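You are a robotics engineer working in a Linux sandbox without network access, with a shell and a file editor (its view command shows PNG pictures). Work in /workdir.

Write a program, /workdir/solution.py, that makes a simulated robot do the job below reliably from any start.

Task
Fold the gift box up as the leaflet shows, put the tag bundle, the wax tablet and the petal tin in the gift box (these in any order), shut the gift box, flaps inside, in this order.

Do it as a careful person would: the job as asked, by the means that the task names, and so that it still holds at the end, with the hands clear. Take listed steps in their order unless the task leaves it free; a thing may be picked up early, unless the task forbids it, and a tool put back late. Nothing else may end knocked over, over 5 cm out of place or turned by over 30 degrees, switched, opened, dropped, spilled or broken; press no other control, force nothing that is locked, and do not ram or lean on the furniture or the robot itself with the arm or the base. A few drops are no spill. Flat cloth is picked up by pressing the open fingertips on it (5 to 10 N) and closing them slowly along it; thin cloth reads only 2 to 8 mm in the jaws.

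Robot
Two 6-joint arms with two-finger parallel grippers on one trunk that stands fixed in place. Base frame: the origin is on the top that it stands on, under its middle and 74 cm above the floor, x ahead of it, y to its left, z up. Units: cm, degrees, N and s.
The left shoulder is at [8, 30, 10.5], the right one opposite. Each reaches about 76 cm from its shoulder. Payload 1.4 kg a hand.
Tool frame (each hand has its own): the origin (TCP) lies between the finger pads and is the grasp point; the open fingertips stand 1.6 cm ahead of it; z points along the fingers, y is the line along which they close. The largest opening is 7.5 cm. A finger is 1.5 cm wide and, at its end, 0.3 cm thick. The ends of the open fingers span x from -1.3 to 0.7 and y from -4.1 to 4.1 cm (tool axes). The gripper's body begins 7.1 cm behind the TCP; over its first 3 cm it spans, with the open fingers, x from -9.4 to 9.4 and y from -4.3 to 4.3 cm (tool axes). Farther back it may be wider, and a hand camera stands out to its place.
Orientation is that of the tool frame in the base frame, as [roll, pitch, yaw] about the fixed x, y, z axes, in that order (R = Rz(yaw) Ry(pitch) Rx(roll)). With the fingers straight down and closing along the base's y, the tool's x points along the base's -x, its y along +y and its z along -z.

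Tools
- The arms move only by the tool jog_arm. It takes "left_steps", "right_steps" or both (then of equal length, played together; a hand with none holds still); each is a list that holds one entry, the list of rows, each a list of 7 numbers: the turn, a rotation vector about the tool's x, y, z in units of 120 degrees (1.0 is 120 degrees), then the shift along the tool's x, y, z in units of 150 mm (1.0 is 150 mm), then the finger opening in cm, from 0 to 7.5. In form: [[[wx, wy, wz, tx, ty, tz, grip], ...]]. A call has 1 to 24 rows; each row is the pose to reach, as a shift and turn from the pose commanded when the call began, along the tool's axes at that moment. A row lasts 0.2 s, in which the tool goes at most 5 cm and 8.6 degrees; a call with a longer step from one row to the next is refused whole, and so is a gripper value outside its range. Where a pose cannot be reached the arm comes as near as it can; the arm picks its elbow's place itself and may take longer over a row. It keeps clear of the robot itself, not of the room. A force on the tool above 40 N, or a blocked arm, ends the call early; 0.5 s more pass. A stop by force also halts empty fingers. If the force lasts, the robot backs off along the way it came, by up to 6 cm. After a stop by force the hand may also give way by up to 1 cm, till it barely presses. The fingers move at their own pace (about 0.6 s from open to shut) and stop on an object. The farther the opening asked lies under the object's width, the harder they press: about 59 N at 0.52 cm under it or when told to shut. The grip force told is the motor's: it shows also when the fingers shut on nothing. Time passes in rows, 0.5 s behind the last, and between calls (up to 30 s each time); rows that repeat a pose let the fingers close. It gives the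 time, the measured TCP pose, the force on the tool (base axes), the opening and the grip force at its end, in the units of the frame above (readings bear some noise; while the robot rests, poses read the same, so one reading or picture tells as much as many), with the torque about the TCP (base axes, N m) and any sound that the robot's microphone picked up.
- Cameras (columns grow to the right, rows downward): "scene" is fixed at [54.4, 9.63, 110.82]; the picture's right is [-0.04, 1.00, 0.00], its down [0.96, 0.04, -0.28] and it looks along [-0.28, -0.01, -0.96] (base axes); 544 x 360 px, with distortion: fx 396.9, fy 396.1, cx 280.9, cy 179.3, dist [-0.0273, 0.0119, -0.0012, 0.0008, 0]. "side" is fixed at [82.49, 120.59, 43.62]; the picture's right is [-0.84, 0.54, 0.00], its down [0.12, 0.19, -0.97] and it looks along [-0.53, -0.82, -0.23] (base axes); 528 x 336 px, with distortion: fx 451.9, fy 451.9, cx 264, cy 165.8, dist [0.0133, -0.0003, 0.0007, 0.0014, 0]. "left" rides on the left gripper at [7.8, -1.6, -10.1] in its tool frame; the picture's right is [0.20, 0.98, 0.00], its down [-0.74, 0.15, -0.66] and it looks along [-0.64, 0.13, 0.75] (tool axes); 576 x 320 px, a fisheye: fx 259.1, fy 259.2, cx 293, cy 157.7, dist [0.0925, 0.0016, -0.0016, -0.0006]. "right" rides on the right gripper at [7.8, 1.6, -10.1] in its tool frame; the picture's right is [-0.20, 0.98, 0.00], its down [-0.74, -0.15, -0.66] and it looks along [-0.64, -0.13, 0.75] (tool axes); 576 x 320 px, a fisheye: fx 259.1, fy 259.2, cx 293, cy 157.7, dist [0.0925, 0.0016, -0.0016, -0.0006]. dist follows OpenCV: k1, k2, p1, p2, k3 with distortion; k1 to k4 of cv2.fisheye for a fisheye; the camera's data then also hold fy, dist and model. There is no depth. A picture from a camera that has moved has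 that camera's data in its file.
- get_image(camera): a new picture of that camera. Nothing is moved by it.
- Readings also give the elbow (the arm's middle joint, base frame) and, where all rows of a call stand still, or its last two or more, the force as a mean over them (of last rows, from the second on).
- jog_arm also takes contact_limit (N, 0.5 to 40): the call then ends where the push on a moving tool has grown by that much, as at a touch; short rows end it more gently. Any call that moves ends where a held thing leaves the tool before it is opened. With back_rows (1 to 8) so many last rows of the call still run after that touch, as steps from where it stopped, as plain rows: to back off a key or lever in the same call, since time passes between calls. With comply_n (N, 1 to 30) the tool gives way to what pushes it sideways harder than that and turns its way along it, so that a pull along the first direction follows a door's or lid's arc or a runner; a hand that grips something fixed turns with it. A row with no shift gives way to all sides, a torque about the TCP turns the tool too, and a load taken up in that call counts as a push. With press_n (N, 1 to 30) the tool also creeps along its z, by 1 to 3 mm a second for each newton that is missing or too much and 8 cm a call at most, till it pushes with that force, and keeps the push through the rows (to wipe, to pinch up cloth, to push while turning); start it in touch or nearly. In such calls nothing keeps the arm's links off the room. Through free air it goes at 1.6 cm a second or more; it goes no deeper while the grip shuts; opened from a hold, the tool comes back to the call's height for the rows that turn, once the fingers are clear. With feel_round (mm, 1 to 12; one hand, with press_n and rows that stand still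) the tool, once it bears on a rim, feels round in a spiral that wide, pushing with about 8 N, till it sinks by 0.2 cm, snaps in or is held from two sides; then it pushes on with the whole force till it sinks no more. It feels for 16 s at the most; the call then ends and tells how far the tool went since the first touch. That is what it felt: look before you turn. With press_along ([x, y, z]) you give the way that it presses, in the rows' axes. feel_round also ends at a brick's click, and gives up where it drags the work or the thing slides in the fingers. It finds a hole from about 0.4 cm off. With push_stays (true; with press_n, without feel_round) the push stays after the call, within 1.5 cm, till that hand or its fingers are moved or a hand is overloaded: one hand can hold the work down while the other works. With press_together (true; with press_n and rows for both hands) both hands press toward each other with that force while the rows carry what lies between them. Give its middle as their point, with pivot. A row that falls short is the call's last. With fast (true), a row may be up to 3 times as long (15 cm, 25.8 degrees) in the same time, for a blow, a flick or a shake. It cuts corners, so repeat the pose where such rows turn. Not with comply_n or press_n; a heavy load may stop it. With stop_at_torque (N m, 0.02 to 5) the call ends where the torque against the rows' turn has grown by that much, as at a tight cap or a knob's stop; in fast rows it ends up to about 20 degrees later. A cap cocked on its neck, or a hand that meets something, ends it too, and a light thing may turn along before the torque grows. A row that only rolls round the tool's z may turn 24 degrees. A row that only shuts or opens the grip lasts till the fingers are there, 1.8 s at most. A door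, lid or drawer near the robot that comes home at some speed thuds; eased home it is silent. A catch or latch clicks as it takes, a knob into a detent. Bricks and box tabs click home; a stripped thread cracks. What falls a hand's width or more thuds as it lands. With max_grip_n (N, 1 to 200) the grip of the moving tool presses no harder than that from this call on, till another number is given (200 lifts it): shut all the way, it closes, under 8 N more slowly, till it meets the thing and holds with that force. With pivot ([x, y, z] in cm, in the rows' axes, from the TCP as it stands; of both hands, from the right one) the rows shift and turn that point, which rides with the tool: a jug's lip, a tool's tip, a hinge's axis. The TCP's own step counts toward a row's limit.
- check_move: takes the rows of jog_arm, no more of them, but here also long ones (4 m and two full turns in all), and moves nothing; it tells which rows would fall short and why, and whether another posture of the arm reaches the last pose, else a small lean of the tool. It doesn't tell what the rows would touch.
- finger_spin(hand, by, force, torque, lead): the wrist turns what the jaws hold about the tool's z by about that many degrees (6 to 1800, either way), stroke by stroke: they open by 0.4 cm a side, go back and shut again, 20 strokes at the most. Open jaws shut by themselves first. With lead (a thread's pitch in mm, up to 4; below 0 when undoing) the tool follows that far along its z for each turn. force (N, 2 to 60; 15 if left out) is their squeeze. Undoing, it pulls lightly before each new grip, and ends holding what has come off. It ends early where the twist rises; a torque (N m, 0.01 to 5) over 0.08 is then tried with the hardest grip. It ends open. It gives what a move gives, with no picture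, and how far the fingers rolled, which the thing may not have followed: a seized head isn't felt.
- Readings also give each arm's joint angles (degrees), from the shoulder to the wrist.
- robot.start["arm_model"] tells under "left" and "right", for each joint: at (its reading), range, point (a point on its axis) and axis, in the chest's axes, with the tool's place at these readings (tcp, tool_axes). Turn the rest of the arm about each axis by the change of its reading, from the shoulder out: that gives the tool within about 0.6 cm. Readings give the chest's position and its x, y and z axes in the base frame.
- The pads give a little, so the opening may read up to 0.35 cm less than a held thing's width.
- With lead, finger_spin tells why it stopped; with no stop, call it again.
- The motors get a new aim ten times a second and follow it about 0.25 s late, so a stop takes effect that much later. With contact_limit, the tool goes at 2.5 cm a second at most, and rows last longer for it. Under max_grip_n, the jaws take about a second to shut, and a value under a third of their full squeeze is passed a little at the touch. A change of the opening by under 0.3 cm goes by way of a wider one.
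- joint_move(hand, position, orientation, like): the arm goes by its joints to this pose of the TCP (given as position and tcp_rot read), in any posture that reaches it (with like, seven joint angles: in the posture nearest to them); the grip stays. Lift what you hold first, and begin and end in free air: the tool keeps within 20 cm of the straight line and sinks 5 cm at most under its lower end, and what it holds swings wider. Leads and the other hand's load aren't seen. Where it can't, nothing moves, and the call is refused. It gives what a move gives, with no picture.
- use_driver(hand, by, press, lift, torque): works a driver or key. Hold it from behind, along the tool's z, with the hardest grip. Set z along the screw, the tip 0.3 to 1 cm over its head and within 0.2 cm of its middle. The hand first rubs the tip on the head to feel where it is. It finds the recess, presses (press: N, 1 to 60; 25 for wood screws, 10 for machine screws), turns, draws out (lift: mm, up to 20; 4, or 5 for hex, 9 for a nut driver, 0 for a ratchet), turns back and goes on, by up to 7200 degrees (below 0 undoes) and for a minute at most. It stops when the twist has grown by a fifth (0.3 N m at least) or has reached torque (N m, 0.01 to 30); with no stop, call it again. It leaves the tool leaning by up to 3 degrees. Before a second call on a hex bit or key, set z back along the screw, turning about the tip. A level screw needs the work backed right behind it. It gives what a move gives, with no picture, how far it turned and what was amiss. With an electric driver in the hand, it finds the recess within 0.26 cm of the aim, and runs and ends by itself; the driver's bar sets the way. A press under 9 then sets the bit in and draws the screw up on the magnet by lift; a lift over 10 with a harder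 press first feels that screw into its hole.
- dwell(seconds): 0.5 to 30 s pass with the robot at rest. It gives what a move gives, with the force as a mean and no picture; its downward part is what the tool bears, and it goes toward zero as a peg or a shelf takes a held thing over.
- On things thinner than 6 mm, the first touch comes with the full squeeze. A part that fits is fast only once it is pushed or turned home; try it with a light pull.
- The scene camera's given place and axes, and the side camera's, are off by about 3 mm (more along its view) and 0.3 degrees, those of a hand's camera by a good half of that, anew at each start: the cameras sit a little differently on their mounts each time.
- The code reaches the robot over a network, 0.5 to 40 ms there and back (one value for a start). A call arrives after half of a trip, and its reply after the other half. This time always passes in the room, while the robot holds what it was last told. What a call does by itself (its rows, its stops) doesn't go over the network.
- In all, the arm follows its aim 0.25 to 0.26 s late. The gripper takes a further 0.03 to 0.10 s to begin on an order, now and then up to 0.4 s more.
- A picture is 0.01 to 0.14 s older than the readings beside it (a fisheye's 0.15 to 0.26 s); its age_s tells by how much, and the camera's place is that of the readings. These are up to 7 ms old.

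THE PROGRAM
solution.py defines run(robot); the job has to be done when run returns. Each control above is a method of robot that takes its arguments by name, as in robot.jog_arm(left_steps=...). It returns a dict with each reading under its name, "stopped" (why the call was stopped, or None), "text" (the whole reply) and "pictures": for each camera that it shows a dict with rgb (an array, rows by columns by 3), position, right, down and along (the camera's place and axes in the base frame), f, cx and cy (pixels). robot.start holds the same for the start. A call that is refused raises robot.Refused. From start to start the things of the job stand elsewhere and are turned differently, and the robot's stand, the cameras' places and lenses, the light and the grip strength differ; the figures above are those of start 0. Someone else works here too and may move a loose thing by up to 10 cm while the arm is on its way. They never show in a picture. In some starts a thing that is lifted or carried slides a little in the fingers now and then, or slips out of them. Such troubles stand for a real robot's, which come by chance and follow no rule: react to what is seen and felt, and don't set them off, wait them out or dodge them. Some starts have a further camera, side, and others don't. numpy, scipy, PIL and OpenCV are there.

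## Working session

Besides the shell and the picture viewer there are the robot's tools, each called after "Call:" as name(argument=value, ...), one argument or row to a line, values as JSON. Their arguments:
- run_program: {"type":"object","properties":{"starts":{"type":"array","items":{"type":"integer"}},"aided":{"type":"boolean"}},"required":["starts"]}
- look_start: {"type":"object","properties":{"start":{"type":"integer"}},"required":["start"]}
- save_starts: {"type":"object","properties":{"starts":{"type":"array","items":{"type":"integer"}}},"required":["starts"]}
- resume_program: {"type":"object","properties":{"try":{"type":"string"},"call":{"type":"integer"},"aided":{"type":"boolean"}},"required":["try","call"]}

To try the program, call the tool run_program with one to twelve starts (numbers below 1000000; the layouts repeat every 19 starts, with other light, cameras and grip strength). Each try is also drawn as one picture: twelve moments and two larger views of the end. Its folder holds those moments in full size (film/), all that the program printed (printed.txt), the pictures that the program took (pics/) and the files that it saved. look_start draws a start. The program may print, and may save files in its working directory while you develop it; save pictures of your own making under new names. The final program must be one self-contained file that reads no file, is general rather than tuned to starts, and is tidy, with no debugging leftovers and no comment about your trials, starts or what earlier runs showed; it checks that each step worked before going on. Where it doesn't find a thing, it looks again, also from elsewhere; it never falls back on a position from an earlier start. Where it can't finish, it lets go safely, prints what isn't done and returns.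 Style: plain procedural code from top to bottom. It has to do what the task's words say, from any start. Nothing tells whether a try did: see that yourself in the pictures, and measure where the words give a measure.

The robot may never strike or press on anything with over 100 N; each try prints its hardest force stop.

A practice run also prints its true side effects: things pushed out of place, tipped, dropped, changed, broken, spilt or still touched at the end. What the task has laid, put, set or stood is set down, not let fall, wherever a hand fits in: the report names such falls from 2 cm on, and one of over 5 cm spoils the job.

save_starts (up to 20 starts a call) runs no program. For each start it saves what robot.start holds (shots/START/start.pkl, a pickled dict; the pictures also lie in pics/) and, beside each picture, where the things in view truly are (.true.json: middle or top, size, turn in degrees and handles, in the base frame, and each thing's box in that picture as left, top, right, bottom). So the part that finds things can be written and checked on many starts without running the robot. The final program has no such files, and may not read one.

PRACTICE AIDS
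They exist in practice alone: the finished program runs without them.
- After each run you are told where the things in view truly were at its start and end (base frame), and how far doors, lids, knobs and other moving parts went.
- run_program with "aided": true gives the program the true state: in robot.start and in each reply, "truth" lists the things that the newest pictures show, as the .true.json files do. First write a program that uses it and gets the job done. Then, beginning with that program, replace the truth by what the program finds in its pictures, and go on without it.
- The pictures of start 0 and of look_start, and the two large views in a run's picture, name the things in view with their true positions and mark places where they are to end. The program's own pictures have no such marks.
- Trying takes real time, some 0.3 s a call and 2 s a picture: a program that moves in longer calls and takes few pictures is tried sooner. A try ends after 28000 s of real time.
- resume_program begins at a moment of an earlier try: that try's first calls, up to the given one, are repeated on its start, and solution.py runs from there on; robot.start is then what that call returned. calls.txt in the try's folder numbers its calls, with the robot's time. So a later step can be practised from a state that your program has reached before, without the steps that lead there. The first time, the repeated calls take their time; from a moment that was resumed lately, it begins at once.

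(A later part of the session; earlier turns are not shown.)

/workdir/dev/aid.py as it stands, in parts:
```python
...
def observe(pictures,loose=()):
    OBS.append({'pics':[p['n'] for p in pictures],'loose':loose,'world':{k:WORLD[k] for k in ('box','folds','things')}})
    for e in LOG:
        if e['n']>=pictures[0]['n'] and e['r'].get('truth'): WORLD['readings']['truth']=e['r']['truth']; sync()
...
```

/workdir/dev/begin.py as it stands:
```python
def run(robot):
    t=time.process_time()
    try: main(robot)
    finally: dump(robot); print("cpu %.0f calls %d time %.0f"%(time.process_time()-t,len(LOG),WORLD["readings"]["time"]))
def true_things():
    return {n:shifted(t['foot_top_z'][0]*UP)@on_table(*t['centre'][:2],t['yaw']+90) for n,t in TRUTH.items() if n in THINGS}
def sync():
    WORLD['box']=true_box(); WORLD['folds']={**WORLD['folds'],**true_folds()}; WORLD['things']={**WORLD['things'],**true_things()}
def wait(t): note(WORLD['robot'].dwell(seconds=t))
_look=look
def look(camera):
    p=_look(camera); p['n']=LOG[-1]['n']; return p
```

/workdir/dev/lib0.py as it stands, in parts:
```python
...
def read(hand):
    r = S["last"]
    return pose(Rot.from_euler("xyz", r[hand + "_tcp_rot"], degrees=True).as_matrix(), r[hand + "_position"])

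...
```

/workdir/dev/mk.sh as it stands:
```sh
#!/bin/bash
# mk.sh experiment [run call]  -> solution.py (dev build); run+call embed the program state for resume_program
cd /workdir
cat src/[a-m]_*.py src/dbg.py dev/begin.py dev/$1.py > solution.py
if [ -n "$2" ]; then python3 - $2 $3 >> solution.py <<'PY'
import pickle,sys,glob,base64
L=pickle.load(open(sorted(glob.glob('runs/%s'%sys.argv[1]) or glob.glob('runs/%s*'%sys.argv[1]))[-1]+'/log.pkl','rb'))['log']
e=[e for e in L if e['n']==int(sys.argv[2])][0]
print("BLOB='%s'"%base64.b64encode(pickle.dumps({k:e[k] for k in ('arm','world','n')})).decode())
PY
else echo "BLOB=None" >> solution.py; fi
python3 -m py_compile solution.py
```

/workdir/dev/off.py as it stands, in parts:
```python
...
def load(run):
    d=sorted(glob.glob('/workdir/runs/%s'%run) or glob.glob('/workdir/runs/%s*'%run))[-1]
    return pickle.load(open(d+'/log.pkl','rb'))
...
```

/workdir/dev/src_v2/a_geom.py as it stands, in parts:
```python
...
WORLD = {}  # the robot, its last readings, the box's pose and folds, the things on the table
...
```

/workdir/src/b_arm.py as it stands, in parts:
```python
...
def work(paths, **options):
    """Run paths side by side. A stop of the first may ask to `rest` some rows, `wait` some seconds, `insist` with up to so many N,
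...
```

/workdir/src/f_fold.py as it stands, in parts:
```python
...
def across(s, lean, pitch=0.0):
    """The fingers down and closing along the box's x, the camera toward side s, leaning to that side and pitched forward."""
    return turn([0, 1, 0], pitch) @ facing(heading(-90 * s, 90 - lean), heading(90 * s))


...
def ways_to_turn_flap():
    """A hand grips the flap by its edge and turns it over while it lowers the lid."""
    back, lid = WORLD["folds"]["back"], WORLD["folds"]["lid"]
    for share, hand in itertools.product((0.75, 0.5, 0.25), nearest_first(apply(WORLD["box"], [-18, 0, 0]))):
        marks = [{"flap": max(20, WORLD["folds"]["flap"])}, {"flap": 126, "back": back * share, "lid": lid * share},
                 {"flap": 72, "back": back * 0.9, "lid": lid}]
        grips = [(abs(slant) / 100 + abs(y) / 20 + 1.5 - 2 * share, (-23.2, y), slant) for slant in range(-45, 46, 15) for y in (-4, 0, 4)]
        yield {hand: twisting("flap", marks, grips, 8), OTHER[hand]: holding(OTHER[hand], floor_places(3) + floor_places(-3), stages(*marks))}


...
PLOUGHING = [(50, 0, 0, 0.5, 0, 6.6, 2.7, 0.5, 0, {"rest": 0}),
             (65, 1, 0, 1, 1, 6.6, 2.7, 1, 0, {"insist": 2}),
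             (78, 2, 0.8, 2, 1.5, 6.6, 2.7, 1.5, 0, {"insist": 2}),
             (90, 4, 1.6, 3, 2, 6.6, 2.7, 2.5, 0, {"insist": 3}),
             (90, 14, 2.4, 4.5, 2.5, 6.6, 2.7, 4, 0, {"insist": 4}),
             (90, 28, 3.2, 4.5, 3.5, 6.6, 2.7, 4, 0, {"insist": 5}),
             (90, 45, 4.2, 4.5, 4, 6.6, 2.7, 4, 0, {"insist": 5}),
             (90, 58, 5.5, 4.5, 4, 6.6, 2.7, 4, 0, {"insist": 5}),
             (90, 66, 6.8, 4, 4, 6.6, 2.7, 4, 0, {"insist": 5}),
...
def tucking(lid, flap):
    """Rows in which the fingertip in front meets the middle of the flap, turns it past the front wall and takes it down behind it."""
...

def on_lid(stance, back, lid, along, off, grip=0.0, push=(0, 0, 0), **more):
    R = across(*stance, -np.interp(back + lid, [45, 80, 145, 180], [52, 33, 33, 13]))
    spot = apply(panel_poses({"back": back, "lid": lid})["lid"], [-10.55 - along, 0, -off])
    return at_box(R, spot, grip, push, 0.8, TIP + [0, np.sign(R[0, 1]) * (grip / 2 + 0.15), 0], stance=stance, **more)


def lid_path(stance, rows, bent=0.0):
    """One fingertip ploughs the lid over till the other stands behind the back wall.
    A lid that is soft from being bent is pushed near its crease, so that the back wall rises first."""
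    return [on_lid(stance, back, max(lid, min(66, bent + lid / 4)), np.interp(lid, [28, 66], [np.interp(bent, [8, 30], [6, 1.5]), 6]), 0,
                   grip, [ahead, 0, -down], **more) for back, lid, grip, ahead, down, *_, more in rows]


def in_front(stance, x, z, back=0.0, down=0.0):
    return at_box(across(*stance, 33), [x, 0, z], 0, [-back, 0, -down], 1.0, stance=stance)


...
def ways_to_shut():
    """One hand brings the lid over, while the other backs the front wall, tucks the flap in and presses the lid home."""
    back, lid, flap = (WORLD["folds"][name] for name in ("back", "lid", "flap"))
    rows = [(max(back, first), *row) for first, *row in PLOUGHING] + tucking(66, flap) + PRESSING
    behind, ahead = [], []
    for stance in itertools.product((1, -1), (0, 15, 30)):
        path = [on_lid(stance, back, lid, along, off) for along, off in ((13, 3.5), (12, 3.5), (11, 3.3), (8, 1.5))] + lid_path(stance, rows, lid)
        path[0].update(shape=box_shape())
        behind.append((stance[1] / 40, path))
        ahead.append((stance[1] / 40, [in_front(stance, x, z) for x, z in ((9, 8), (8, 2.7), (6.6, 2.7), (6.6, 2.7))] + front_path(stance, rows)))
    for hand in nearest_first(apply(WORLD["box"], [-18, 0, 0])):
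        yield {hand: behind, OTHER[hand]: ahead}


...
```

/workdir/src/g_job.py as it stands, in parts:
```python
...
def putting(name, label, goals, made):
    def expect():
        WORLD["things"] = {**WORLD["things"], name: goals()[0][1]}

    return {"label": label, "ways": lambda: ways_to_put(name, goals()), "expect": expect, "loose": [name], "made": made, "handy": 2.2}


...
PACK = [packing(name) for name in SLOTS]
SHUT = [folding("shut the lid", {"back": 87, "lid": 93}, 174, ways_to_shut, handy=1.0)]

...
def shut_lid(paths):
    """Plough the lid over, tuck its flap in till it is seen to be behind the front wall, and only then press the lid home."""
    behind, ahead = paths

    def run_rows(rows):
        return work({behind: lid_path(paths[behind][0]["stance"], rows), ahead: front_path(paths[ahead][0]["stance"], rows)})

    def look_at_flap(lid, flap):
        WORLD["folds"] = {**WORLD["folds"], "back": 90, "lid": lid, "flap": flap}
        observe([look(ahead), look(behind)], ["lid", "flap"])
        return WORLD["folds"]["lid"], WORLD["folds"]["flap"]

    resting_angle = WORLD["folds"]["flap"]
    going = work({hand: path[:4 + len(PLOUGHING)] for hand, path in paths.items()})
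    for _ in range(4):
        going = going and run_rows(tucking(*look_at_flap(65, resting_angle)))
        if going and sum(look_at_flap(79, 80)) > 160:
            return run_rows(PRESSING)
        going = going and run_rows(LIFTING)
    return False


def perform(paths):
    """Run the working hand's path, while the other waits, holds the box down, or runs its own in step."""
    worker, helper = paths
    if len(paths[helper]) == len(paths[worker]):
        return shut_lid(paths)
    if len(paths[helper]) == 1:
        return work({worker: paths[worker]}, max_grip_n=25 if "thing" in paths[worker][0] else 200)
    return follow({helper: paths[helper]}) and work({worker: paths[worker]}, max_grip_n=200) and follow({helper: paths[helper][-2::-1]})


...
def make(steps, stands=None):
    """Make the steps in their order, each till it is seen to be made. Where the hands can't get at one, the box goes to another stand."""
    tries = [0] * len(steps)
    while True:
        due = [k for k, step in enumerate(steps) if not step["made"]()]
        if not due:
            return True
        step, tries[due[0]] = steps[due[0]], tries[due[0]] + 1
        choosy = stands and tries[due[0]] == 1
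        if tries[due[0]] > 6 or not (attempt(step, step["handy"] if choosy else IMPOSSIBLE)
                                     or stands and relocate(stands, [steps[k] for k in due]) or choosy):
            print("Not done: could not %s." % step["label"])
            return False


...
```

```bash
cd /workdir && cut -c1-200 runs/041_start6/printed.txt | sed -n 1,48p
```

```text
PLAN shut the lid 1.09 | l az19 dip36 cam-78 | r az180 dip57 cam-90 | gap 3.2
   rehearse [22. -4.] -85 [1.4]
   rehearse [22. -4.] -120 [1.1]
PLAN move the box within reach 0.45 | r az90 dip90 cam-90 | l az120 dip70 cam-63 joints 1.5 | gap 27.6
[476]   2: FE-=90 BE+=84 BE-=84 S+=89 S-=88 FW=90 WT=77 IW=102 BW=38 W-=86 | r tip(6.2 0.0 2.3) d(0.3 0.0 0.0) F(-1 -1 3) w2.16
[477]   3: box(0.3 -0.0 0.3) IW=103 | r tip(5.7 -0.1 2.3) d(0.1 -0.1 0.0) F(5 -0 0) w0.87
[478]   9: box(0.3 -0.3 -1.5) | r tip(5.6 -0.1 2.3) d(0.3 -0.1 0.0) F(0 1 3) w0.87
[479]   10: box(0.3 -0.3 -1.6) IW=102 | r tip(5.5 0.1 2.3) d(0.2 0.0 0.0) F(4 -2 -2) w2.75
[480]   11: box(0.3 -0.3 -1.6) | r tip(5.5 -0.2 8.4) d(0.2 -0.3 0.1) F(0 2 -4) w2.75
[483] after move the box within reach: BE+=84 BE-=84 S+=89 FW=90 WT=77 IW=102 BW=39 FLAP=72 W+=85 W-=86
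PLAN shut the lid 1.09 | l az19 dip36 cam-78 | r az180 dip57 cam-90 | gap 3.2
[488]   5: BW=52 | l tip(-12.9 -0.1 7.7) d(0.2 -0.2 -0.2) F(-4 4 0) | r tip(6.6 0.1 2.6) d(0.1 0.1 -0.1) F(4 -2 -2)
[489]   6: BE-=87 BW=65 LID=2 | l tip(-10.5 -0.2 9.0) d(0.3 -0.2 -0.4) F(-2 -1 -4) | r tip(6.4 0.2 2.9) d(-0.2 0.2 0.2) F(-1 -1 -2)
[490]   7: tilt1 BE-=88 BW=77 LID=3 | l tip(-8.6 -0.2 9.7) d(0.3 -0.4 -0.2) F(-1 -0 -4) w0.80 | r tip(6.4 -0.0 2.7) d(-0.1 -0.0 -0.0) F(1 -0 -3)
[491]   8: tilt1 BE+=90 BE-=90 BW=90 LID=5 | l tip(-6.7 -0.2 9.6) d(0.1 -0.2 -0.3) F(-2 -0 -1) w2.15 | r tip(6.4 0.1 3.0) d(-0.2 0.2 0.3) F(-0 -2 -3)
[492]   9: tilt2 LID=10 | l tip(-5.9 -0.0 9.6) d(0.2 0.0 0.1) F(-2 1 3) w2.42 | r tip(6.5 -0.0 2.7) d(-0.1 0.0 0.0) F(2 0 2)
[493]   10: LID=23 | l tip(-5.3 -0.0 8.7) d(-0.2 -0.0 -0.1) F(-4 0 3) w3.18 | r tip(6.4 0.1 2.8) d(-0.1 0.1 0.1) F(-2 1 3)
[494]   11: box(0.1 -0.0 0.6) LID=40 | l tip(-4.2 0.0 7.5) d(-0.0 -0.1 -0.1) F(-3 1 4) w4.19 | r tip(6.4 -0.0 2.8) d(-0.1 0.0 0.1) F(3 2 3)
[495]   12: box(0.2 0.0 0.6) LID=52 | l tip(-3.8 0.0 6.4) d(0.2 -0.0 0.1) F(-3 -0 5) w5.44 | r tip(6.4 -0.1 2.6) d(0.0 0.0 -0.1) F(1 -0 2)
[496]   13: LID=60 W+=86 | l tip(-3.5 0.1 5.8) d(0.6 0.1 0.4) F(-2 -5 0) w6.83 | r tip(6.4 -0.0 2.9) d(-0.1 -0.0 0.2) F(-1 3 0)
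[497]   14: | l tip(-3.9 0.3 5.7) d(0.2 0.3 0.3) F(-1 -6 -0) w6.84 | r tip(6.5 -0.0 2.9) d(-0.0 0.1 0.2) F(2 -1 2)
[498]   17: LID=63 | l tip(-3.8 0.0 5.4) d(0.1 0.1 -0.2) F(-2 -1 3) w6.21 | r tip(8.6 0.0 8.7) d(0.2 0.2 -0.3) F(4 -0 -4)
[501]   1: LID=65 | l tip(-3.8 -0.1 5.2) d(-0.1 -0.1 -0.4) F(-0 5 4) w6.21 | r tip(7.1 -0.1 8.9) d(0.4 -0.1 -0.3) F(3 1 -3)
[502]   2: | l tip(-3.8 -0.1 5.2) d(-0.1 -0.1 -0.3) F(0 2 0) w6.20 | r tip(6.2 -0.1 8.9) d(-0.0 -0.1 0.2) F(2 1 3)
[503]   3: | l tip(-3.8 -0.0 5.3) d(-0.1 -0.0 -0.3) F(-1 0 -2) w6.20 | r tip(5.3 0.1 8.9) d(-0.6 0.1 0.5) F(1 2 2)
[504]   4: box(0.1 -0.2 -0.0) LID=67 FLAP=73 | l tip(-3.3 -0.2 5.5) d(0.5 -0.4 -0.1) F(-3 2 -3) w6.22 | r tip(4.6 0.5 8.6) d(-0.8 0.3 0.7) F(4 2 6)
[505]   5: box(0.1 -0.2 -0.0) BW=85 LID=75 FLAP=81 W-=86 | l tip(-3.6 -0.1 5.4) d(0.2 -0.3 -0.2) F(-4 0 -2) w6.28 | r tip(4.4 0.4 7.8) d(-0.2 0.3 0.3) F(7 3 7)
[506]   6: box(-0.1 -0.2 -0.4) LID=77 FLAP=85 | l tip(-3.5 -0.2 5.3) d(0.1 -0.4 -0.1) F(-9 -5 -2) w6.27 | r tip(4.5 0.4 7.4) d(-0.0 0.1 0.4) F(10 3 9)
[507]   7: box(-0.4 -0.3 -0.4) | l tip(-3.4 -0.2 5.1) d(-0.2 -0.4 -0.0) F(-11 -7 2) w6.25 | r tip(4.6 0.4 7.2) d(-0.6 0.1 1.4) F(12 2 17)
[508]   8: box(-0.4 -0.3 -0.4) WT=83 IW=96 | l tip(-3.4 -0.2 5.2) d(-0.3 -0.4 0.5) F(-13 -7 5) w6.21 | r tip(4.5 0.5 7.0) d(-0.9 0.2 2.2) F(17 0 24)
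[509]   9: box(-0.4 -0.3 -0.4) WT=84 IW=95 | l tip(-3.5 -0.1 5.1) d(-0.4 -0.4 0.5) F(-11 -7 12) w6.21 | r tip(4.6 0.5 6.9) d(-1.2 0.2 2.3) F(14 4 23)
[510]   11: box(0.4 0.1 -0.9) WT=85 IW=94 | l tip(-3.7 -0.2 4.9) d(0.2 0.0 0.3) F(-4 -1 11) w6.27 | r tip(8.2 0.1 9.0) d(0.1 0.1 0.0) F(-1 -4 -3)
[513]   1: | l tip(-3.7 -0.1 5.0) d(-0.2 -0.2 0.4) F(-5 -4 7) w6.21 | r tip(4.2 -0.1 8.7) d(0.5 -0.2 -0.3) F(3 0 -3)
[514]   3: box(0.5 0.1 -0.1) | l tip(-3.8 -0.1 5.2) d(0.2 -0.0 1.4) F(-7 -5 11) w6.18 | r tip(1.5 0.5 6.5) d(-1.8 0.6 1.7) F(-1 0 15)
[516]   5: box(0.6 0.1 -0.5) LID=68 FLAP=74 | l tip(-5.9 -0.0 5.6) d(-0.5 0.1 -0.4) F(2 5 1) w6.84 | r tip(3.0 -0.1 9.4) d(-0.2 -0.1 0.4) F(-1 -1 -3)
[521] after shut the lid: BE+=86 BE-=86 S+=89 FW=89 WT=86 IW=94 BW=51 LID=45 FLAP=74 W+=85 W-=86
PLAN shut the lid 1.13 | l az26 dip54 cam-82 | r az180 dip57 cam-90 | gap 3.2
[526]   5: | l tip(-8.9 -0.3 4.9) d(0.2 -0.4 -0.0) F(-1 0 3) | r tip(6.7 0.0 2.6) d(0.1 0.0 -0.1) F(4 -1 -2)
[527]   6: BE+=87 BE-=87 BW=63 | l tip(-7.8 -0.2 5.2) d(0.1 -0.2 -0.3) F(-2 -2 -2) | r tip(6.4 -0.0 3.1) d(-0.1 0.1 0.4) F(-0 1 -2)
[528]   7: box(0.2 0.1 0.2) BE+=88 BE-=88 BW=74 LID=47 | l tip(-7.0 -0.3 5.3) d(0.2 -0.2 -0.0) F(-2 1 -2) w0.85 | r tip(6.3 -0.1 2.6) d(-0.0 0.0 -0.1) F(3 -0 -0)
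[529]   8: box(0.1 0.2 0.2) BW=83 LID=53 | l tip(-6.0 -0.3 5.1) d(0.2 -0.1 0.1) F(-3 -1 4) w1.61 | r tip(6.4 -0.1 3.0) d(-0.1 0.1 0.3) F(-1 1 -1)
[530]   9: box(0.1 0.2 0.2) BE+=89 BE-=89 BW=84 LID=57 | l tip(-6.0 -0.2 4.9) d(0.4 -0.0 0.1) F(-1 1 5) w2.43 | r tip(6.3 -0.0 2.7) d(-0.2 0.2 0.0) F(2 -1 1)
[531]   10: box(-0.1 0.2 1.2) LID=59 W+=86 | l tip(-6.1 -0.1 4.8) d(0.5 -0.1 0.2) F(-0 -0 6) w3.25 | r tip(6.4 -0.2 3.1) d(-0.3 0.1 0.4) F(1 5 1)
[532]   11: box(-0.0 0.1 0.9) BW=88 LID=60 | l tip(-5.5 -0.2 4.8) d(-0.3 -0.2 -0.5) F(-2 -3 -2) w4.16 | r tip(6.4 -0.1 2.8) d(-0.2 0.1 0.1) F(2 2 3)
[533]   12: box(-0.0 0.1 1.0) BW=90 | l tip(-4.6 -0.3 5.3) d(-0.2 -0.2 -0.4) F(-2 -3 -2) w5.45 | r tip(6.4 -0.2 2.8) d(-0.2 0.1 0.1) F(-2 3 2)
[534]   13: box(-0.0 0.1 0.9) BE+=90 BE-=90 LID=64 W-=86 | l tip(-3.9 -0.1 5.3) d(0.1 -0.1 -0.1) F(-2 -5 -1) w6.83 | r tip(6.4 -0.2 2.8) d(-0.2 0.0 0.1) F(1 1 -1)
[535]   14: box(-0.0 0.1 0.9) | l tip(-4.1 0.0 5.3) d(-0.2 0.1 -0.1) F(-1 -6 -1) w6.84 | r tip(6.5 -0.1 2.7) d(-0.1 0.1 -0.0) F(2 -1 -3)
[536]   17: box(0.1 0.1 1.3) BW=87 LID=72 | l tip(-3.9 -0.3 4.9) d(-0.1 -0.3 -0.6) F(-2 -3 0) w6.19 | r tip(8.6 -0.2 8.6) d(0.2 0.1 -0.4) F(3 0 -4)
```

```bash
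cd /workdir && python3 - <<'E'
s=open('src/f_fold.py').read()
a=s.index('             (90, 58, 5.5, 4.5, 4'); b=s.index('def on_lid(stance')
new='''             (90, 55, 5.5, 4.5, 4, 6.6, 2.7, 4, 0, {"insist": 5}),
             (90, 60, 6.8, 4, 4, 6.6, 2.7, 4, 0, {"insist": 5}),
             (90, 60, 6.8, 0.5, 4, 6.6, 2.7, 0, 0, {}),
             (90, 60, 6.6, 0.5, 4, 9, 3.5, 0, 0, {}),
             (90, 60, 6.6, 0.5, 4, 9, 9, 0, 0, {"insist": 3})]
TUCKING = [(90, 60, 6.6, 0.5, 4, 8.5, 6.3, 0, 0, {"insist": 3}),
           (90, 60, 6.6, 0.5, 4, 6.6, 6.3, 0, 0, {"insist": 3}),
           (90, 60, 6.6, 3, 4, 5.4, 6.2, 3, 0, {"insist": 3}),
           (90, 62, 6.6, 5.5, 5, 4.4, 5.8, 5.5, 0, {"insist": 3}),
           (90, 68, 6.6, 5.5, 7, 4.5, 4.8, 5.5, 1, {"insist": 3}),
           (90, 76, 6.6, 5, 12, 4.6, 4.7, 5, 1, {"insist": 3}),
           (90, 84, 6.6, 4, 17, 4.8, 4.7, 4, 1, {"insist": 3}),
           (90, 88, 6.6, 3, 19, 5.0, 4.8, 3, 0, {"insist": 3}),
           (90, 88, 6.6, 3, 7, 5.0, 4.8, 3, 0, {}),
           (90, 88, 6.6, 0.5, 6, 7.5, 5.5, 0, 0, {}),
           (90, 88, 6.6, 0.5, 5, 9, 9, 0, 0, {"rest": 2})]
LIFTING = [(90, 56, 6.6, 0.5, 0, 9, 9, 0, 0, {"rest": 2})]
PRESSING = [(90, 92, 6.6, 0.5, 12, 9, 9, 0, 0, {"rest": 1, "wait": 30}),
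            (90, 92, 6.6, 0, 0, 9, 9, 0, 0, {}),
            (84, 75, 7.5, 0, 0, 9, 9, 0, 0, {})]


'''
s=s[:a]+new+s[b:]
s=s.replace("+ tucking(66, flap) + PRESSING","+ TUCKING + PRESSING").replace('back, lid, flap = (WORLD["folds"][name] for name in ("back", "lid", "flap"))','back, lid = WORLD["folds"]["back"], WORLD["folds"]["lid"]')
s=s.replace("across(*stance, 33)","across(*stance, 22)").replace("min(66, bent + lid / 4)), np.interp(lid, [28, 66]","min(60, bent + lid / 4)), np.interp(lid, [28, 60]").replace("[45, 80, 145, 180]","[45, 80, 150, 180]")
open('src/f_fold.py','w').write(s)
s=open('src/g_job.py').read()
a=s.index("    def look_at_flap"); b=s.index("def perform")
s=s[:a]+'''    going = work({hand: path[:4 + len(PLOUGHING)] for hand, path in paths.items()})
    for _ in range(3):
        if going and run_rows(TUCKING):
            WORLD["folds"] = {**WORLD["folds"], "back": 90, "lid": 88, "flap": 88}
            observe([look(ahead), look(behind)], ["lid", "flap"])
            if WORLD["folds"]["lid"] > 80 and WORLD["folds"]["flap"] > 75:
                return run_rows(PRESSING)
        going = going and run_rows(LIFTING)
    return False


'''+s[b:]
s=s.replace("ways_to_shut, handy=1.0","ways_to_shut, handy=1.5")
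open('src/g_job.py','w').write(s)
E
dev/mk.sh aid 040 473
```

```text
(no output)
```

Call:
resume_program(
  try="040_start6",
  call=473,
  aided=true,
)

```text
start 6: the program ran to its end; ended at 1276 s after 35 calls; force stops 0; side effects: none; picture: runs/042_start6/film.png
truly, at the start (base frame, cm): gift box middle [18.5, -9.0, 0.2], turned 89.0 degrees; tag bundle middle [24.5, -36.4, 0.8], turned -45.0 degrees; gift box inside top [18.3, -9.0, 0.3], turned 89.0 degrees; wax tablet middle [17.9, -48.0, 0.8], turned -111.0 degrees; petal tin middle [17.5, 13.9, 0.9], turned -156.0 degrees; gift box left front ear middle [26.8, -20.5, 0.2], turned to -0.0 degrees (shut 90.0, open 0.0); gift box inner wall middle [31.8, -9.3, 0.2], turned to -0.0 degrees (shut 90.0, open 0.0); gift box wall top middle [29.4, -9.3, 0.2], turned to -0.0 degrees (shut 90.0, open 0.0); gift box left side middle [18.2, -20.3, 0.2], turned to 0.0 degrees (shut 90.0, open 0.0); gift box front wall middle [26.9, -9.2, 0.2], turned to -0.0 degrees (shut 90.0, open 0.0); gift box right front ear middle [27.3, 2.1, 0.2], turned to -0.0 degrees (shut 90.0, open 0.0); gift box left back ear middle [9.8, -20.1, 0.2], turned to 0.0 degrees (shut 90.0, open 0.0); gift box right side middle [18.7, 2.3, 0.2], turned to 0.0 degrees (shut 90.0, open 0.0); gift box back wall middle [10.0, -8.8, 0.2], turned to -0.0 degrees (shut 90.0, open 0.0); gift box left lid wing middle [1.6, -18.9, 0.2], turned to 0.0 degrees (shut 90.0, open 0.0); gift box right back ear middle [10.4, 2.5, 0.2], turned to 0.0 degrees (shut 90.0, open 0.0)
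truly, at the end (base frame, cm): gift box middle [20.3, -7.1, 0.2], turned -27.0 degrees; gift box inside top [20.4, -7.0, 0.3], turned -27.0 degrees; wax tablet middle [15.7, -4.5, 1.1], turned -25.0 degrees; petal tin middle [20.3, -6.2, 1.2], turned 153.0 degrees; gift box right lid wing middle [28.3, -10.8, 3.0], turned to 87.5 degrees (shut 90.0, open 0.0); gift box right side middle [28.5, -11.3, 2.3], turned to 89.7 degrees (shut 90.0, open 0.0); gift box wall top middle [17.6, -12.4, 4.5], turned to 76.7 degrees (shut 90.0, open 0.0); gift box lid flap middle [18.0, -11.7, 3.0], turned to 87.7 degrees (shut 90.0, open 0.0); gift box front wall middle [17.5, -12.7, 2.3], turned to 89.5 degrees (shut 90.0, open 0.0); gift box inner wall middle [17.8, -12.1, 2.5], turned to 102.1 degrees (shut 90.0, open 0.0); gift box lid middle [20.6, -6.5, 4.6], turned to 91.5 degrees (shut 90.0, open 0.0); gift box back wall middle [23.2, -1.5, 2.3], turned to 86.9 degrees (shut 90.0, open 0.0); gift box left front ear middle [11.9, -9.5, 2.3], turned to 89.6 degrees (shut 90.0, open 0.0); gift box left back ear middle [17.0, 1.2, 2.3], turned to 89.3 degrees (shut 90.0, open 0.0); gift box left lid wing middle [12.7, -2.8, 3.0], turned to 87.5 degrees (shut 90.0, open 0.0); gift box left side middle [12.2, -3.0, 2.3], turned to 89.7 degrees (shut 90.0, open 0.0)
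truly, parts that move: gift box left front ear turns from 90 (shut) to 0 (open) degrees: -0 at the start, -0 to 89.6 on the way, 89.6 at the end; gift box inner wall turns from 90 (shut) to 0 (open) degrees: -0 at the start, -0 to 102.2 on the way, 102.1 at the end; gift box wall top turns from 90 (shut) to 0 (open) degrees: -0 at the start, -0 to 76.7 on the way, 76.7 at the end; gift box left side turns from 90 (shut) to 0 (open) degrees: 0 at the start, 0 to 89.7 on the way, 89.7 at the end; gift box front wall turns from 90 (shut) to 0 (open) degrees: -0 at the start, -0 to 89.5 on the way, 89.5 at the end; gift box right front ear turns from 90 (shut) to 0 (open) degrees: -0 at the start, -0 to 89.6 on the way, 89.6 at the end; gift box left back ear turns from 90 (shut) to 0 (open) degrees: 0 at the start, 0 to 94.7 on the way, 89.3 at the end; gift box right side turns from 90 (shut) to 0 (open) degrees: 0 at the start, 0 to 89.7 on the way, 89.7 at the end
0.3 -0.1 0.1) F(4 -0 -4)
[484]   10: LID=25 | l tip(-5.0 -0.1 8.7) d(-0.0 -0.0 -0.2) F(-3 1 3) w3.20 | r tip(6.4 -0.1 2.8) d(-0.3 -0.0 0.1) F(5 0 -3)
[485]   11: LID=42 | l tip(-3.9 -0.1 7.5) d(0.1 -0.0 -0.1) F(-3 -0 4) w4.16 | r tip(6.4 -0.0 2.8) d(-0.2 0.0 0.1) F(4 -2 -3)
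[486]   12: LID=50 | l tip(-3.6 -0.1 6.6) d(0.2 0.0 0.2) F(-3 0 4) w5.53 | r tip(6.4 -0.1 2.8) d(-0.2 -0.1 0.1) F(6 2 -4)
[487]   13: LID=54 W+=86 | l tip(-3.7 0.1 6.1) d(0.4 0.1 0.5) F(-1 -0 5) w6.86 | r tip(6.4 -0.1 2.8) d(-0.2 0.0 0.1) F(4 0 -2)
[488]   16: box(0.3 0.1 0.3) LID=57 | l tip(-4.9 0.0 5.2) d(-0.6 0.1 -0.5) F(-1 -2 3) w6.62 | r tip(9.7 -0.0 8.7) d(1.1 0.1 -0.3) F(0 2 -5)
[489]   1: box(0.3 0.1 0.3) | l tip(-4.8 -0.0 5.3) d(-0.4 0.1 -0.4) F(-2 2 2) w6.60 | r tip(8.7 -0.0 6.2) d(0.5 0.1 -0.1) F(1 -2 3)
[490]   2: box(0.8 -0.0 0.3) LID=55 | l tip(-4.9 0.0 5.4) d(-0.1 -0.0 -0.3) F(-2 2 0) w6.60 | r tip(5.9 0.0 6.2) d(0.1 0.0 -0.1) F(4 -2 -4)
[491]   3: box(1.3 -0.1 0.5) LID=48 FLAP=99 | l tip(-5.2 0.1 5.8) d(0.1 -0.1 0.1) F(-3 0 0) w6.59 | r tip(3.8 -0.0 6.3) d(-0.3 -0.1 0.1) F(7 -1 -3)
[492]   4: box(2.5 -0.2 1.7) LID=43 FLAP=140 W+=85 | l tip(-5.6 0.2 6.1) d(0.8 -0.2 0.5) F(-7 -4 2) w6.57 | r tip(0.7 -0.1 6.5) d(-1.2 -0.2 0.7) F(9 -3 -3)
[493]   5: box(2.5 -0.2 1.7) BE+=89 BW=82 LID=62 FLAP=127 | l tip(-5.7 0.1 5.5) d(0.6 -0.2 0.3) F(-6 -5 4) w6.58 | r tip(1.9 -0.1 4.8) d(-0.2 -0.2 0.0) F(6 -0 2)
[494]   6: box(2.5 -0.2 1.7) BW=83 LID=68 FLAP=116 W+=86 | l tip(-5.5 0.1 5.1) d(0.7 -0.2 0.4) F(-7 -3 12) w6.60 | r tip(3.1 0.0 3.9) d(0.9 -0.1 -0.8) F(2 -2 -1)
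[495]   7: box(2.5 -0.2 1.7) BW=85 LID=76 FLAP=111 W-=86 | l tip(-5.4 0.1 4.4) d(0.7 -0.3 0.2) F(-4 -3 16) w6.64 | r tip(4.0 0.1 3.9) d(1.7 0.0 -0.8) F(1 -1 -3)
[496]   8: box(2.2 -0.2 0.7) BW=86 LID=83 FLAP=109 | l tip(-5.4 -0.0 4.0) d(0.4 -0.3 0.0) F(-5 -2 18) w6.64 | r tip(4.3 0.2 4.1) d(1.5 0.0 -0.7) F(2 1 -7)
[497]   11: box(2.2 -0.2 0.7) LID=85 FLAP=91 | l tip(-5.3 0.2 4.1) d(0.6 -0.1 0.2) F(1 3 5) w6.62 | r tip(7.1 0.1 9.1) d(0.3 -0.1 0.1) F(-0 -0 -4)
[500]   1: BE+=95 BE-=95 S-=90 BW=91 LID=92 FLAP=88 W+=88 W-=88 | l tip(-4.8 -0.0 3.4) d(-1.2 -0.0 -0.2) F(-7 -2 13) w6.60 | r tip(9.1 -0.1 9.2) d(0.1 -0.1 0.2) F(-3 2 2)
[502]   3: box(1.1 0.1 0.4) FE+=90 BE+=89 BE-=89 BW=87 LID=92 | l tip(-6.2 0.1 4.6) d(-0.5 0.1 -0.4) F(2 5 1) | r tip(8.2 -0.1 8.7) d(0.3 -0.0 -0.3) F(1 -3 -3)
[508] after shut the lid: FE-=90 BE+=89 BE-=89 S+=90 FW=90 WT=77 IW=102 BW=87 LID=92 FLAP=88 W+=88 W-=88
RESULT True
cpu 1 calls 35 time 1276
```

```bash
cd /workdir && cut -c1-200 runs/042_start6/printed.txt | sed -n 1,34p
```

```text
PLAN shut the lid 0.85 | l az19 dip36 cam-78 | r az-180 dip68 cam90 | gap 4.2
[479]   5: FE-=90 S+=89 S-=88 FW=90 WT=77 IW=102 BW=52 FLAP=72 W+=85 W-=86 | l tip(-12.9 -0.2 7.8) d(0.2 -0.2 -0.1) F(-4 5 1) | r tip(6.6 0.1 2.6) d(0.1 0.1 -0.1) F(4 -1 -2)
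[480]   6: box(0.2 -0.0 0.3) BW=64 LID=2 | l tip(-10.8 -0.2 9.1) d(0.2 -0.2 -0.3) F(0 0 -5) | r tip(6.4 -0.0 2.6) d(0.0 0.0 -0.1) F(2 -1 -3)
[481]   7: box(0.2 -0.0 0.6) BE-=88 BW=78 LID=3 | l tip(-8.5 -0.2 9.9) d(0.5 -0.4 -0.1) F(-2 -2 -4) w0.80 | r tip(6.4 -0.0 2.6) d(0.0 0.0 -0.1) F(3 0 -3)
[482]   8: tilt1 BE-=89 BW=88 LID=5 | l tip(-7.0 -0.3 9.8) d(-0.1 -0.2 -0.2) F(-1 -4 -3) w2.14 | r tip(6.4 0.0 2.7) d(-0.1 0.0 -0.0) F(4 -1 -2)
[483]   9: BE+=90 BW=91 LID=12 | l tip(-6.0 -0.1 9.4) d(0.0 -0.0 -0.2) F(-4 -0 4) w2.40 | r tip(6.4 -0.1 2.8) d(-0.3 -0.1 0.1) F(4 -0 -4)
[484]   10: LID=25 | l tip(-5.0 -0.1 8.7) d(-0.0 -0.0 -0.2) F(-3 1 3) w3.20 | r tip(6.4 -0.1 2.8) d(-0.3 -0.0 0.1) F(5 0 -3)
[485]   11: LID=42 | l tip(-3.9 -0.1 7.5) d(0.1 -0.0 -0.1) F(-3 -0 4) w4.16 | r tip(6.4 -0.0 2.8) d(-0.2 0.0 0.1) F(4 -2 -3)
[486]   12: LID=50 | l tip(-3.6 -0.1 6.6) d(0.2 0.0 0.2) F(-3 0 4) w5.53 | r tip(6.4 -0.1 2.8) d(-0.2 -0.1 0.1) F(6 2 -4)
[487]   13: LID=54 W+=86 | l tip(-3.7 0.1 6.1) d(0.4 0.1 0.5) F(-1 -0 5) w6.86 | r tip(6.4 -0.1 2.8) d(-0.2 0.0 0.1) F(4 0 -2)
[488]   16: box(0.3 0.1 0.3) LID=57 | l tip(-4.9 0.0 5.2) d(-0.6 0.1 -0.5) F(-1 -2 3) w6.62 | r tip(9.7 -0.0 8.7) d(1.1 0.1 -0.3) F(0 2 -5)
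[489]   1: box(0.3 0.1 0.3) | l tip(-4.8 -0.0 5.3) d(-0.4 0.1 -0.4) F(-2 2 2) w6.60 | r tip(8.7 -0.0 6.2) d(0.5 0.1 -0.1) F(1 -2 3)
[490]   2: box(0.8 -0.0 0.3) LID=55 | l tip(-4.9 0.0 5.4) d(-0.1 -0.0 -0.3) F(-2 2 0) w6.60 | r tip(5.9 0.0 6.2) d(0.1 0.0 -0.1) F(4 -2 -4)
[491]   3: box(1.3 -0.1 0.5) LID=48 FLAP=99 | l tip(-5.2 0.1 5.8) d(0.1 -0.1 0.1) F(-3 0 0) w6.59 | r tip(3.8 -0.0 6.3) d(-0.3 -0.1 0.1) F(7 -1 -3)
[492]   4: box(2.5 -0.2 1.7) LID=43 FLAP=140 W+=85 | l tip(-5.6 0.2 6.1) d(0.8 -0.2 0.5) F(-7 -4 2) w6.57 | r tip(0.7 -0.1 6.5) d(-1.2 -0.2 0.7) F(9 -3 -3)
[493]   5: box(2.5 -0.2 1.7) BE+=89 BW=82 LID=62 FLAP=127 | l tip(-5.7 0.1 5.5) d(0.6 -0.2 0.3) F(-6 -5 4) w6.58 | r tip(1.9 -0.1 4.8) d(-0.2 -0.2 0.0) F(6 -0 2)
[494]   6: box(2.5 -0.2 1.7) BW=83 LID=68 FLAP=116 W+=86 | l tip(-5.5 0.1 5.1) d(0.7 -0.2 0.4) F(-7 -3 12) w6.60 | r tip(3.1 0.0 3.9) d(0.9 -0.1 -0.8) F(2 -2 -1)
[495]   7: box(2.5 -0.2 1.7) BW=85 LID=76 FLAP=111 W-=86 | l tip(-5.4 0.1 4.4) d(0.7 -0.3 0.2) F(-4 -3 16) w6.64 | r tip(4.0 0.1 3.9) d(1.7 0.0 -0.8) F(1 -1 -3)
[496]   8: box(2.2 -0.2 0.7) BW=86 LID=83 FLAP=109 | l tip(-5.4 -0.0 4.0) d(0.4 -0.3 0.0) F(-5 -2 18) w6.64 | r tip(4.3 0.2 4.1) d(1.5 0.0 -0.7) F(2 1 -7)
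[497]   11: box(2.2 -0.2 0.7) LID=85 FLAP=91 | l tip(-5.3 0.2 4.1) d(0.6 -0.1 0.2) F(1 3 5) w6.62 | r tip(7.1 0.1 9.1) d(0.3 -0.1 0.1) F(-0 -0 -4)
[500]   1: BE+=95 BE-=95 S-=90 BW=91 LID=92 FLAP=88 W+=88 W-=88 | l tip(-4.8 -0.0 3.4) d(-1.2 -0.0 -0.2) F(-7 -2 13) w6.60 | r tip(9.1 -0.1 9.2) d(0.1 -0.1 0.2) F(-3 2 2)
[502]   3: box(1.1 0.1 0.4) FE+=90 BE+=89 BE-=89 BW=87 LID=92 | l tip(-6.2 0.1 4.6) d(-0.5 0.1 -0.4) F(2 5 1) | r tip(8.2 -0.1 8.7) d(0.3 -0.0 -0.3) F(1 -3 -3)
[508] after shut the lid: FE-=90 BE+=89 BE-=89 S+=90 FW=90 WT=77 IW=102 BW=87 LID=92 FLAP=88 W+=88 W-=88
RESULT True
cpu 1 calls 35 time 1276
```

```bash
cd /workdir && python3 - <<'E'
s=open('src/f_fold.py').read()
for a,b in [("(90, 60, 6.6, 3, 4, 5.4","(90, 60, 6.6, 1.5, 4, 5.4"),("(90, 62, 6.6, 5.5, 5, 4.4, 5.8, 5.5","(90, 62, 6.6, 3, 5, 4.4, 5.8, 5"),("(90, 68, 6.6, 5.5, 7, 4.5, 4.8, 5.5","(90, 68, 6.6, 3, 7, 4.5, 4.8, 5"),("(90, 76, 6.6, 5, 12","(90, 76, 6.6, 3, 12"),("(90, 84, 6.6, 4, 17","(90, 84, 6.6, 3, 17")]:
    assert a in s; s=s.replace(a,b)
open('src/f_fold.py','w').write(s)
E
cat dev/off.py dev/ov.py; python3 - <<'E'
import pickle,glob,cv2,numpy as np
D=pickle.load(open('/workdir/runs/038_start6/log.pkl','rb'))
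L={e['n']:e for e in D['log']}
ims=[]
for o in D['obs']:
    print(o['pics'],o['loose'],[list(L[n]['r']['pictures']) for n in o['pics']])
for o in D['obs'][8:]:
    if o['loose']:
        for n in o['pics']:
            p=list(L[n]['r']['pictures'].values())[0]['rgb']; im=cv2.resize(p[...,::-1],(576,340)); cv2.putText(im,"%d %s"%(n,o['loose']),(5,15),0,0.5,(0,255,255)); ims.append(im)
ims=ims[:15]
cv2.imwrite('/workdir/v/a.png',np.vstack([np.hstack(ims[i:i+3]) for i in range(0,len(ims)-2,3)]))
E
```

```text
# offline helpers: exec the sources, load runs
import glob,pickle,json,os,sys
for f in ['a_geom','b_arm','c_see']+[os.path.basename(x)[:-3] for x in sorted(glob.glob('/workdir/src/[d-m]_*.py'))]+['dbg']:
    exec(compile(open('/workdir/src/%s.py'%f).read(),f,'exec'))
def load(run):
    d=sorted(glob.glob('/workdir/runs/%s'%run) or glob.glob('/workdir/runs/%s*'%run))[-1]
    return pickle.load(open(d+'/log.pkl','rb'))
def replay(run):
    D=load(run); WORLD['readings']=dict(D['start'])
    for e in D['log']:
        WORLD['readings'].update(e['r']); ARM.update(e['arm']); WORLD.update(e['world'])
        yield e
def tile(ims,cols,f='/workdir/v/a.png'):
    h=max(i.shape[0] for i in ims);w=max(i.shape[1] for i in ims)
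    W=np.zeros((h*((len(ims)+cols-1)//cols),w*cols,3),np.uint8)
    for k,i in enumerate(ims): W[h*(k//cols):,w*(k%cols):][:i.shape[0],:i.shape[1]]=i
    cv2.imwrite(f,W[...,::-1])
def draw(p,box,z=3):
    im=cv2.resize(p['rgb'],None,fx=z,fy=z,interpolation=cv2.INTER_CUBIC); C=camera_pose(p)
    for h in HANDS:
        for *c,r in arm_balls(h,read_joints(h),ARM[h]['grip'])[18:]:
            u=project(p,C,c); d=(c-C[:3,3])@C[:3,2]
            cv2.circle(im,tuple(int(x*z+1) for x in u),int(z*p['f']*r/d),(255,0,0),1)
    x,y,w,h=box; return im[z*y:z*(y+h),z*x:z*(x+w)]
[37] () [['left']]
[44, 46] ['petal tin'] [['left'], ['scene']]
[49, 50] () [['left'], ['right']]
[56, 57, 60] ['box'] [['left'], ['right'], ['scene']]
[63, 64] () [['left'], ['right']]
[69, 70, 73] ['box'] [['left'], ['right'], ['scene']]
[77, 78] () [['left'], ['right']]
[85, 86, 90] [('side', 1)] [['left'], ['right'], ['scene']]
[93, 94] () [['right'], ['left']]
[101, 102, 105] [('side', -1)] [['right'], ['left'], ['scene']]
[108, 109] () [['left'], ['right']]
[120, 121, 124] [('front ear', 1)] [['left'], ['right'], ['scene']]
[129, 130] () [['left'], ['right']]
[139, 140, 146] [('back ear', 1)] [['left'], ['right'], ['scene']]
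[150, 151] () [['left'], ['right']]
[162, 163, 166] [('back ear', 1)] [['left'], ['right'], ['scene']]
[169, 170] () [['right'], ['left']]
[181, 182, 185] [('front ear', -1)] [['right'], ['left'], ['scene']]
[190, 191] () [['right'], ['left']]
[202, 203, 207] [('back ear', -1)] [['right'], ['left'], ['scene']]
[210, 211] () [['left'], ['right']]
[223, 224, 227] ['front'] [['left'], ['right'], ['scene']]
[230, 231] () [['left'], ['right']]
[246, 247, 250] ['top', 'inner'] [['left'], ['right'], ['scene']]
[254, 255] () [['left'], ['right']]
[273, 274, 278] ['front', 'top', 'inner'] [['left'], ['right'], ['scene']]
[281, 282] () [['left'], ['right']]
[300, 301, 304] ['front', 'top', 'inner'] [['left'], ['right'], ['scene']]
[307, 308] () [['left'], ['right']]
[320, 321, 324] ['front'] [['left'], ['right'], ['scene']]
[328, 329] () [['left'], ['right']]
[347, 348, 352] ['front', 'top', 'inner'] [['left'], ['right'], ['scene']]
[355, 356] () [['left'], ['right']]
[368, 369, 372] ['front'] [['left'], ['right'], ['scene']]
[376, 377] () [['left'], ['right']]
[395, 396, 400] ['front', 'top', 'inner'] [['left'], ['right'], ['scene']]
[403, 404] () [['left'], ['right']]
[409, 410, 413] ['box'] [['left'], ['right'], ['scene']]
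[416, 417] () [['left'], ['right']]
[424, 425, 428] [('side', 1)] [['left'], ['right'], ['scene']]
[431, 432] () [['right'], ['left']]
[439, 440, 443] [('side', -1)] [['right'], ['left'], ['scene']]
[446, 447] () [['left'], ['right']]
[459, 460, 463] ['front'] [['left'], ['right'], ['scene']]
[466, 467] () [['left'], ['right']]
[485, 486, 489] ['front', 'top', 'inner'] [['left'], ['right'], ['scene']]
[492, 493] () [['left'], ['right']]
[505, 506, 509] ['front'] [['left'], ['right'], ['scene']]
[512, 513] () [['left'], ['right']]
[525, 526, 529] ['front'] [['left'], ['right'], ['scene']]
```

View /workdir/v/a.png

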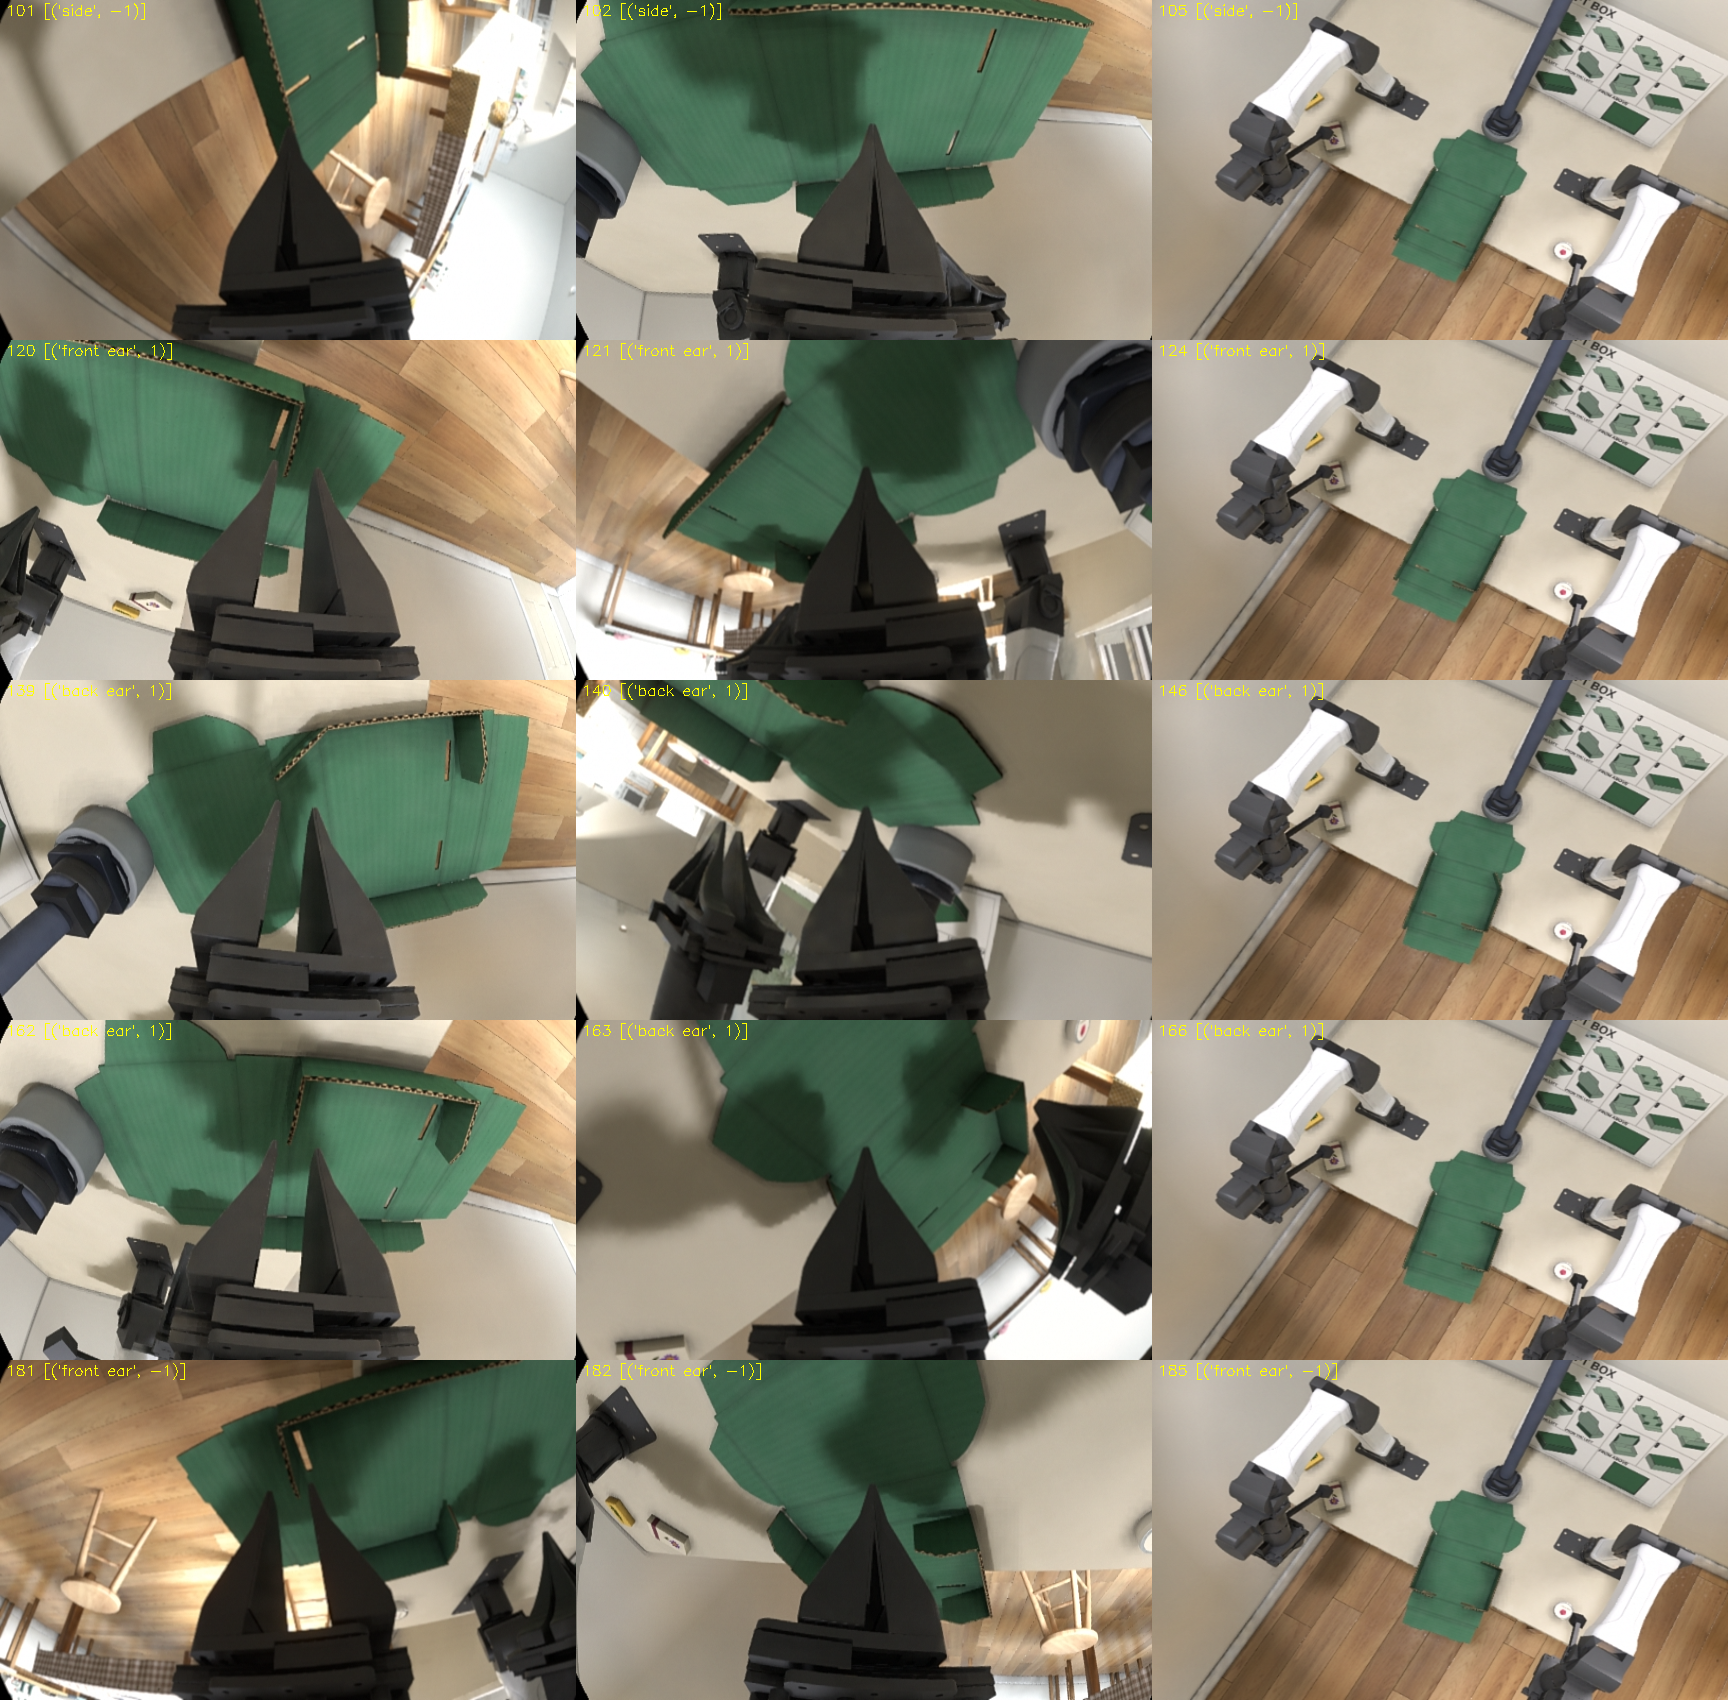

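```bash
cd /workdir && df -h . | tail -1; du -sh runs; free -g | head -2; python3 - <<'E'
s=open('src/g_job.py').read()
s=s.replace('"made": made, "handy": 2.2}','"made": made, "handy": 3.0}')
s=s.replace("if tries[due[0]] > 6 or","if tries[due[0]] > 4 or")
open('src/g_job.py','w').write(s)
E
dev/mk.sh aid
```

```text
/dev/vda        252G  2.1G   80G   3% /
612M	runs
               total        used        free      shared  buff/cache   available
Mem:               3           0           3           0           0           3
```

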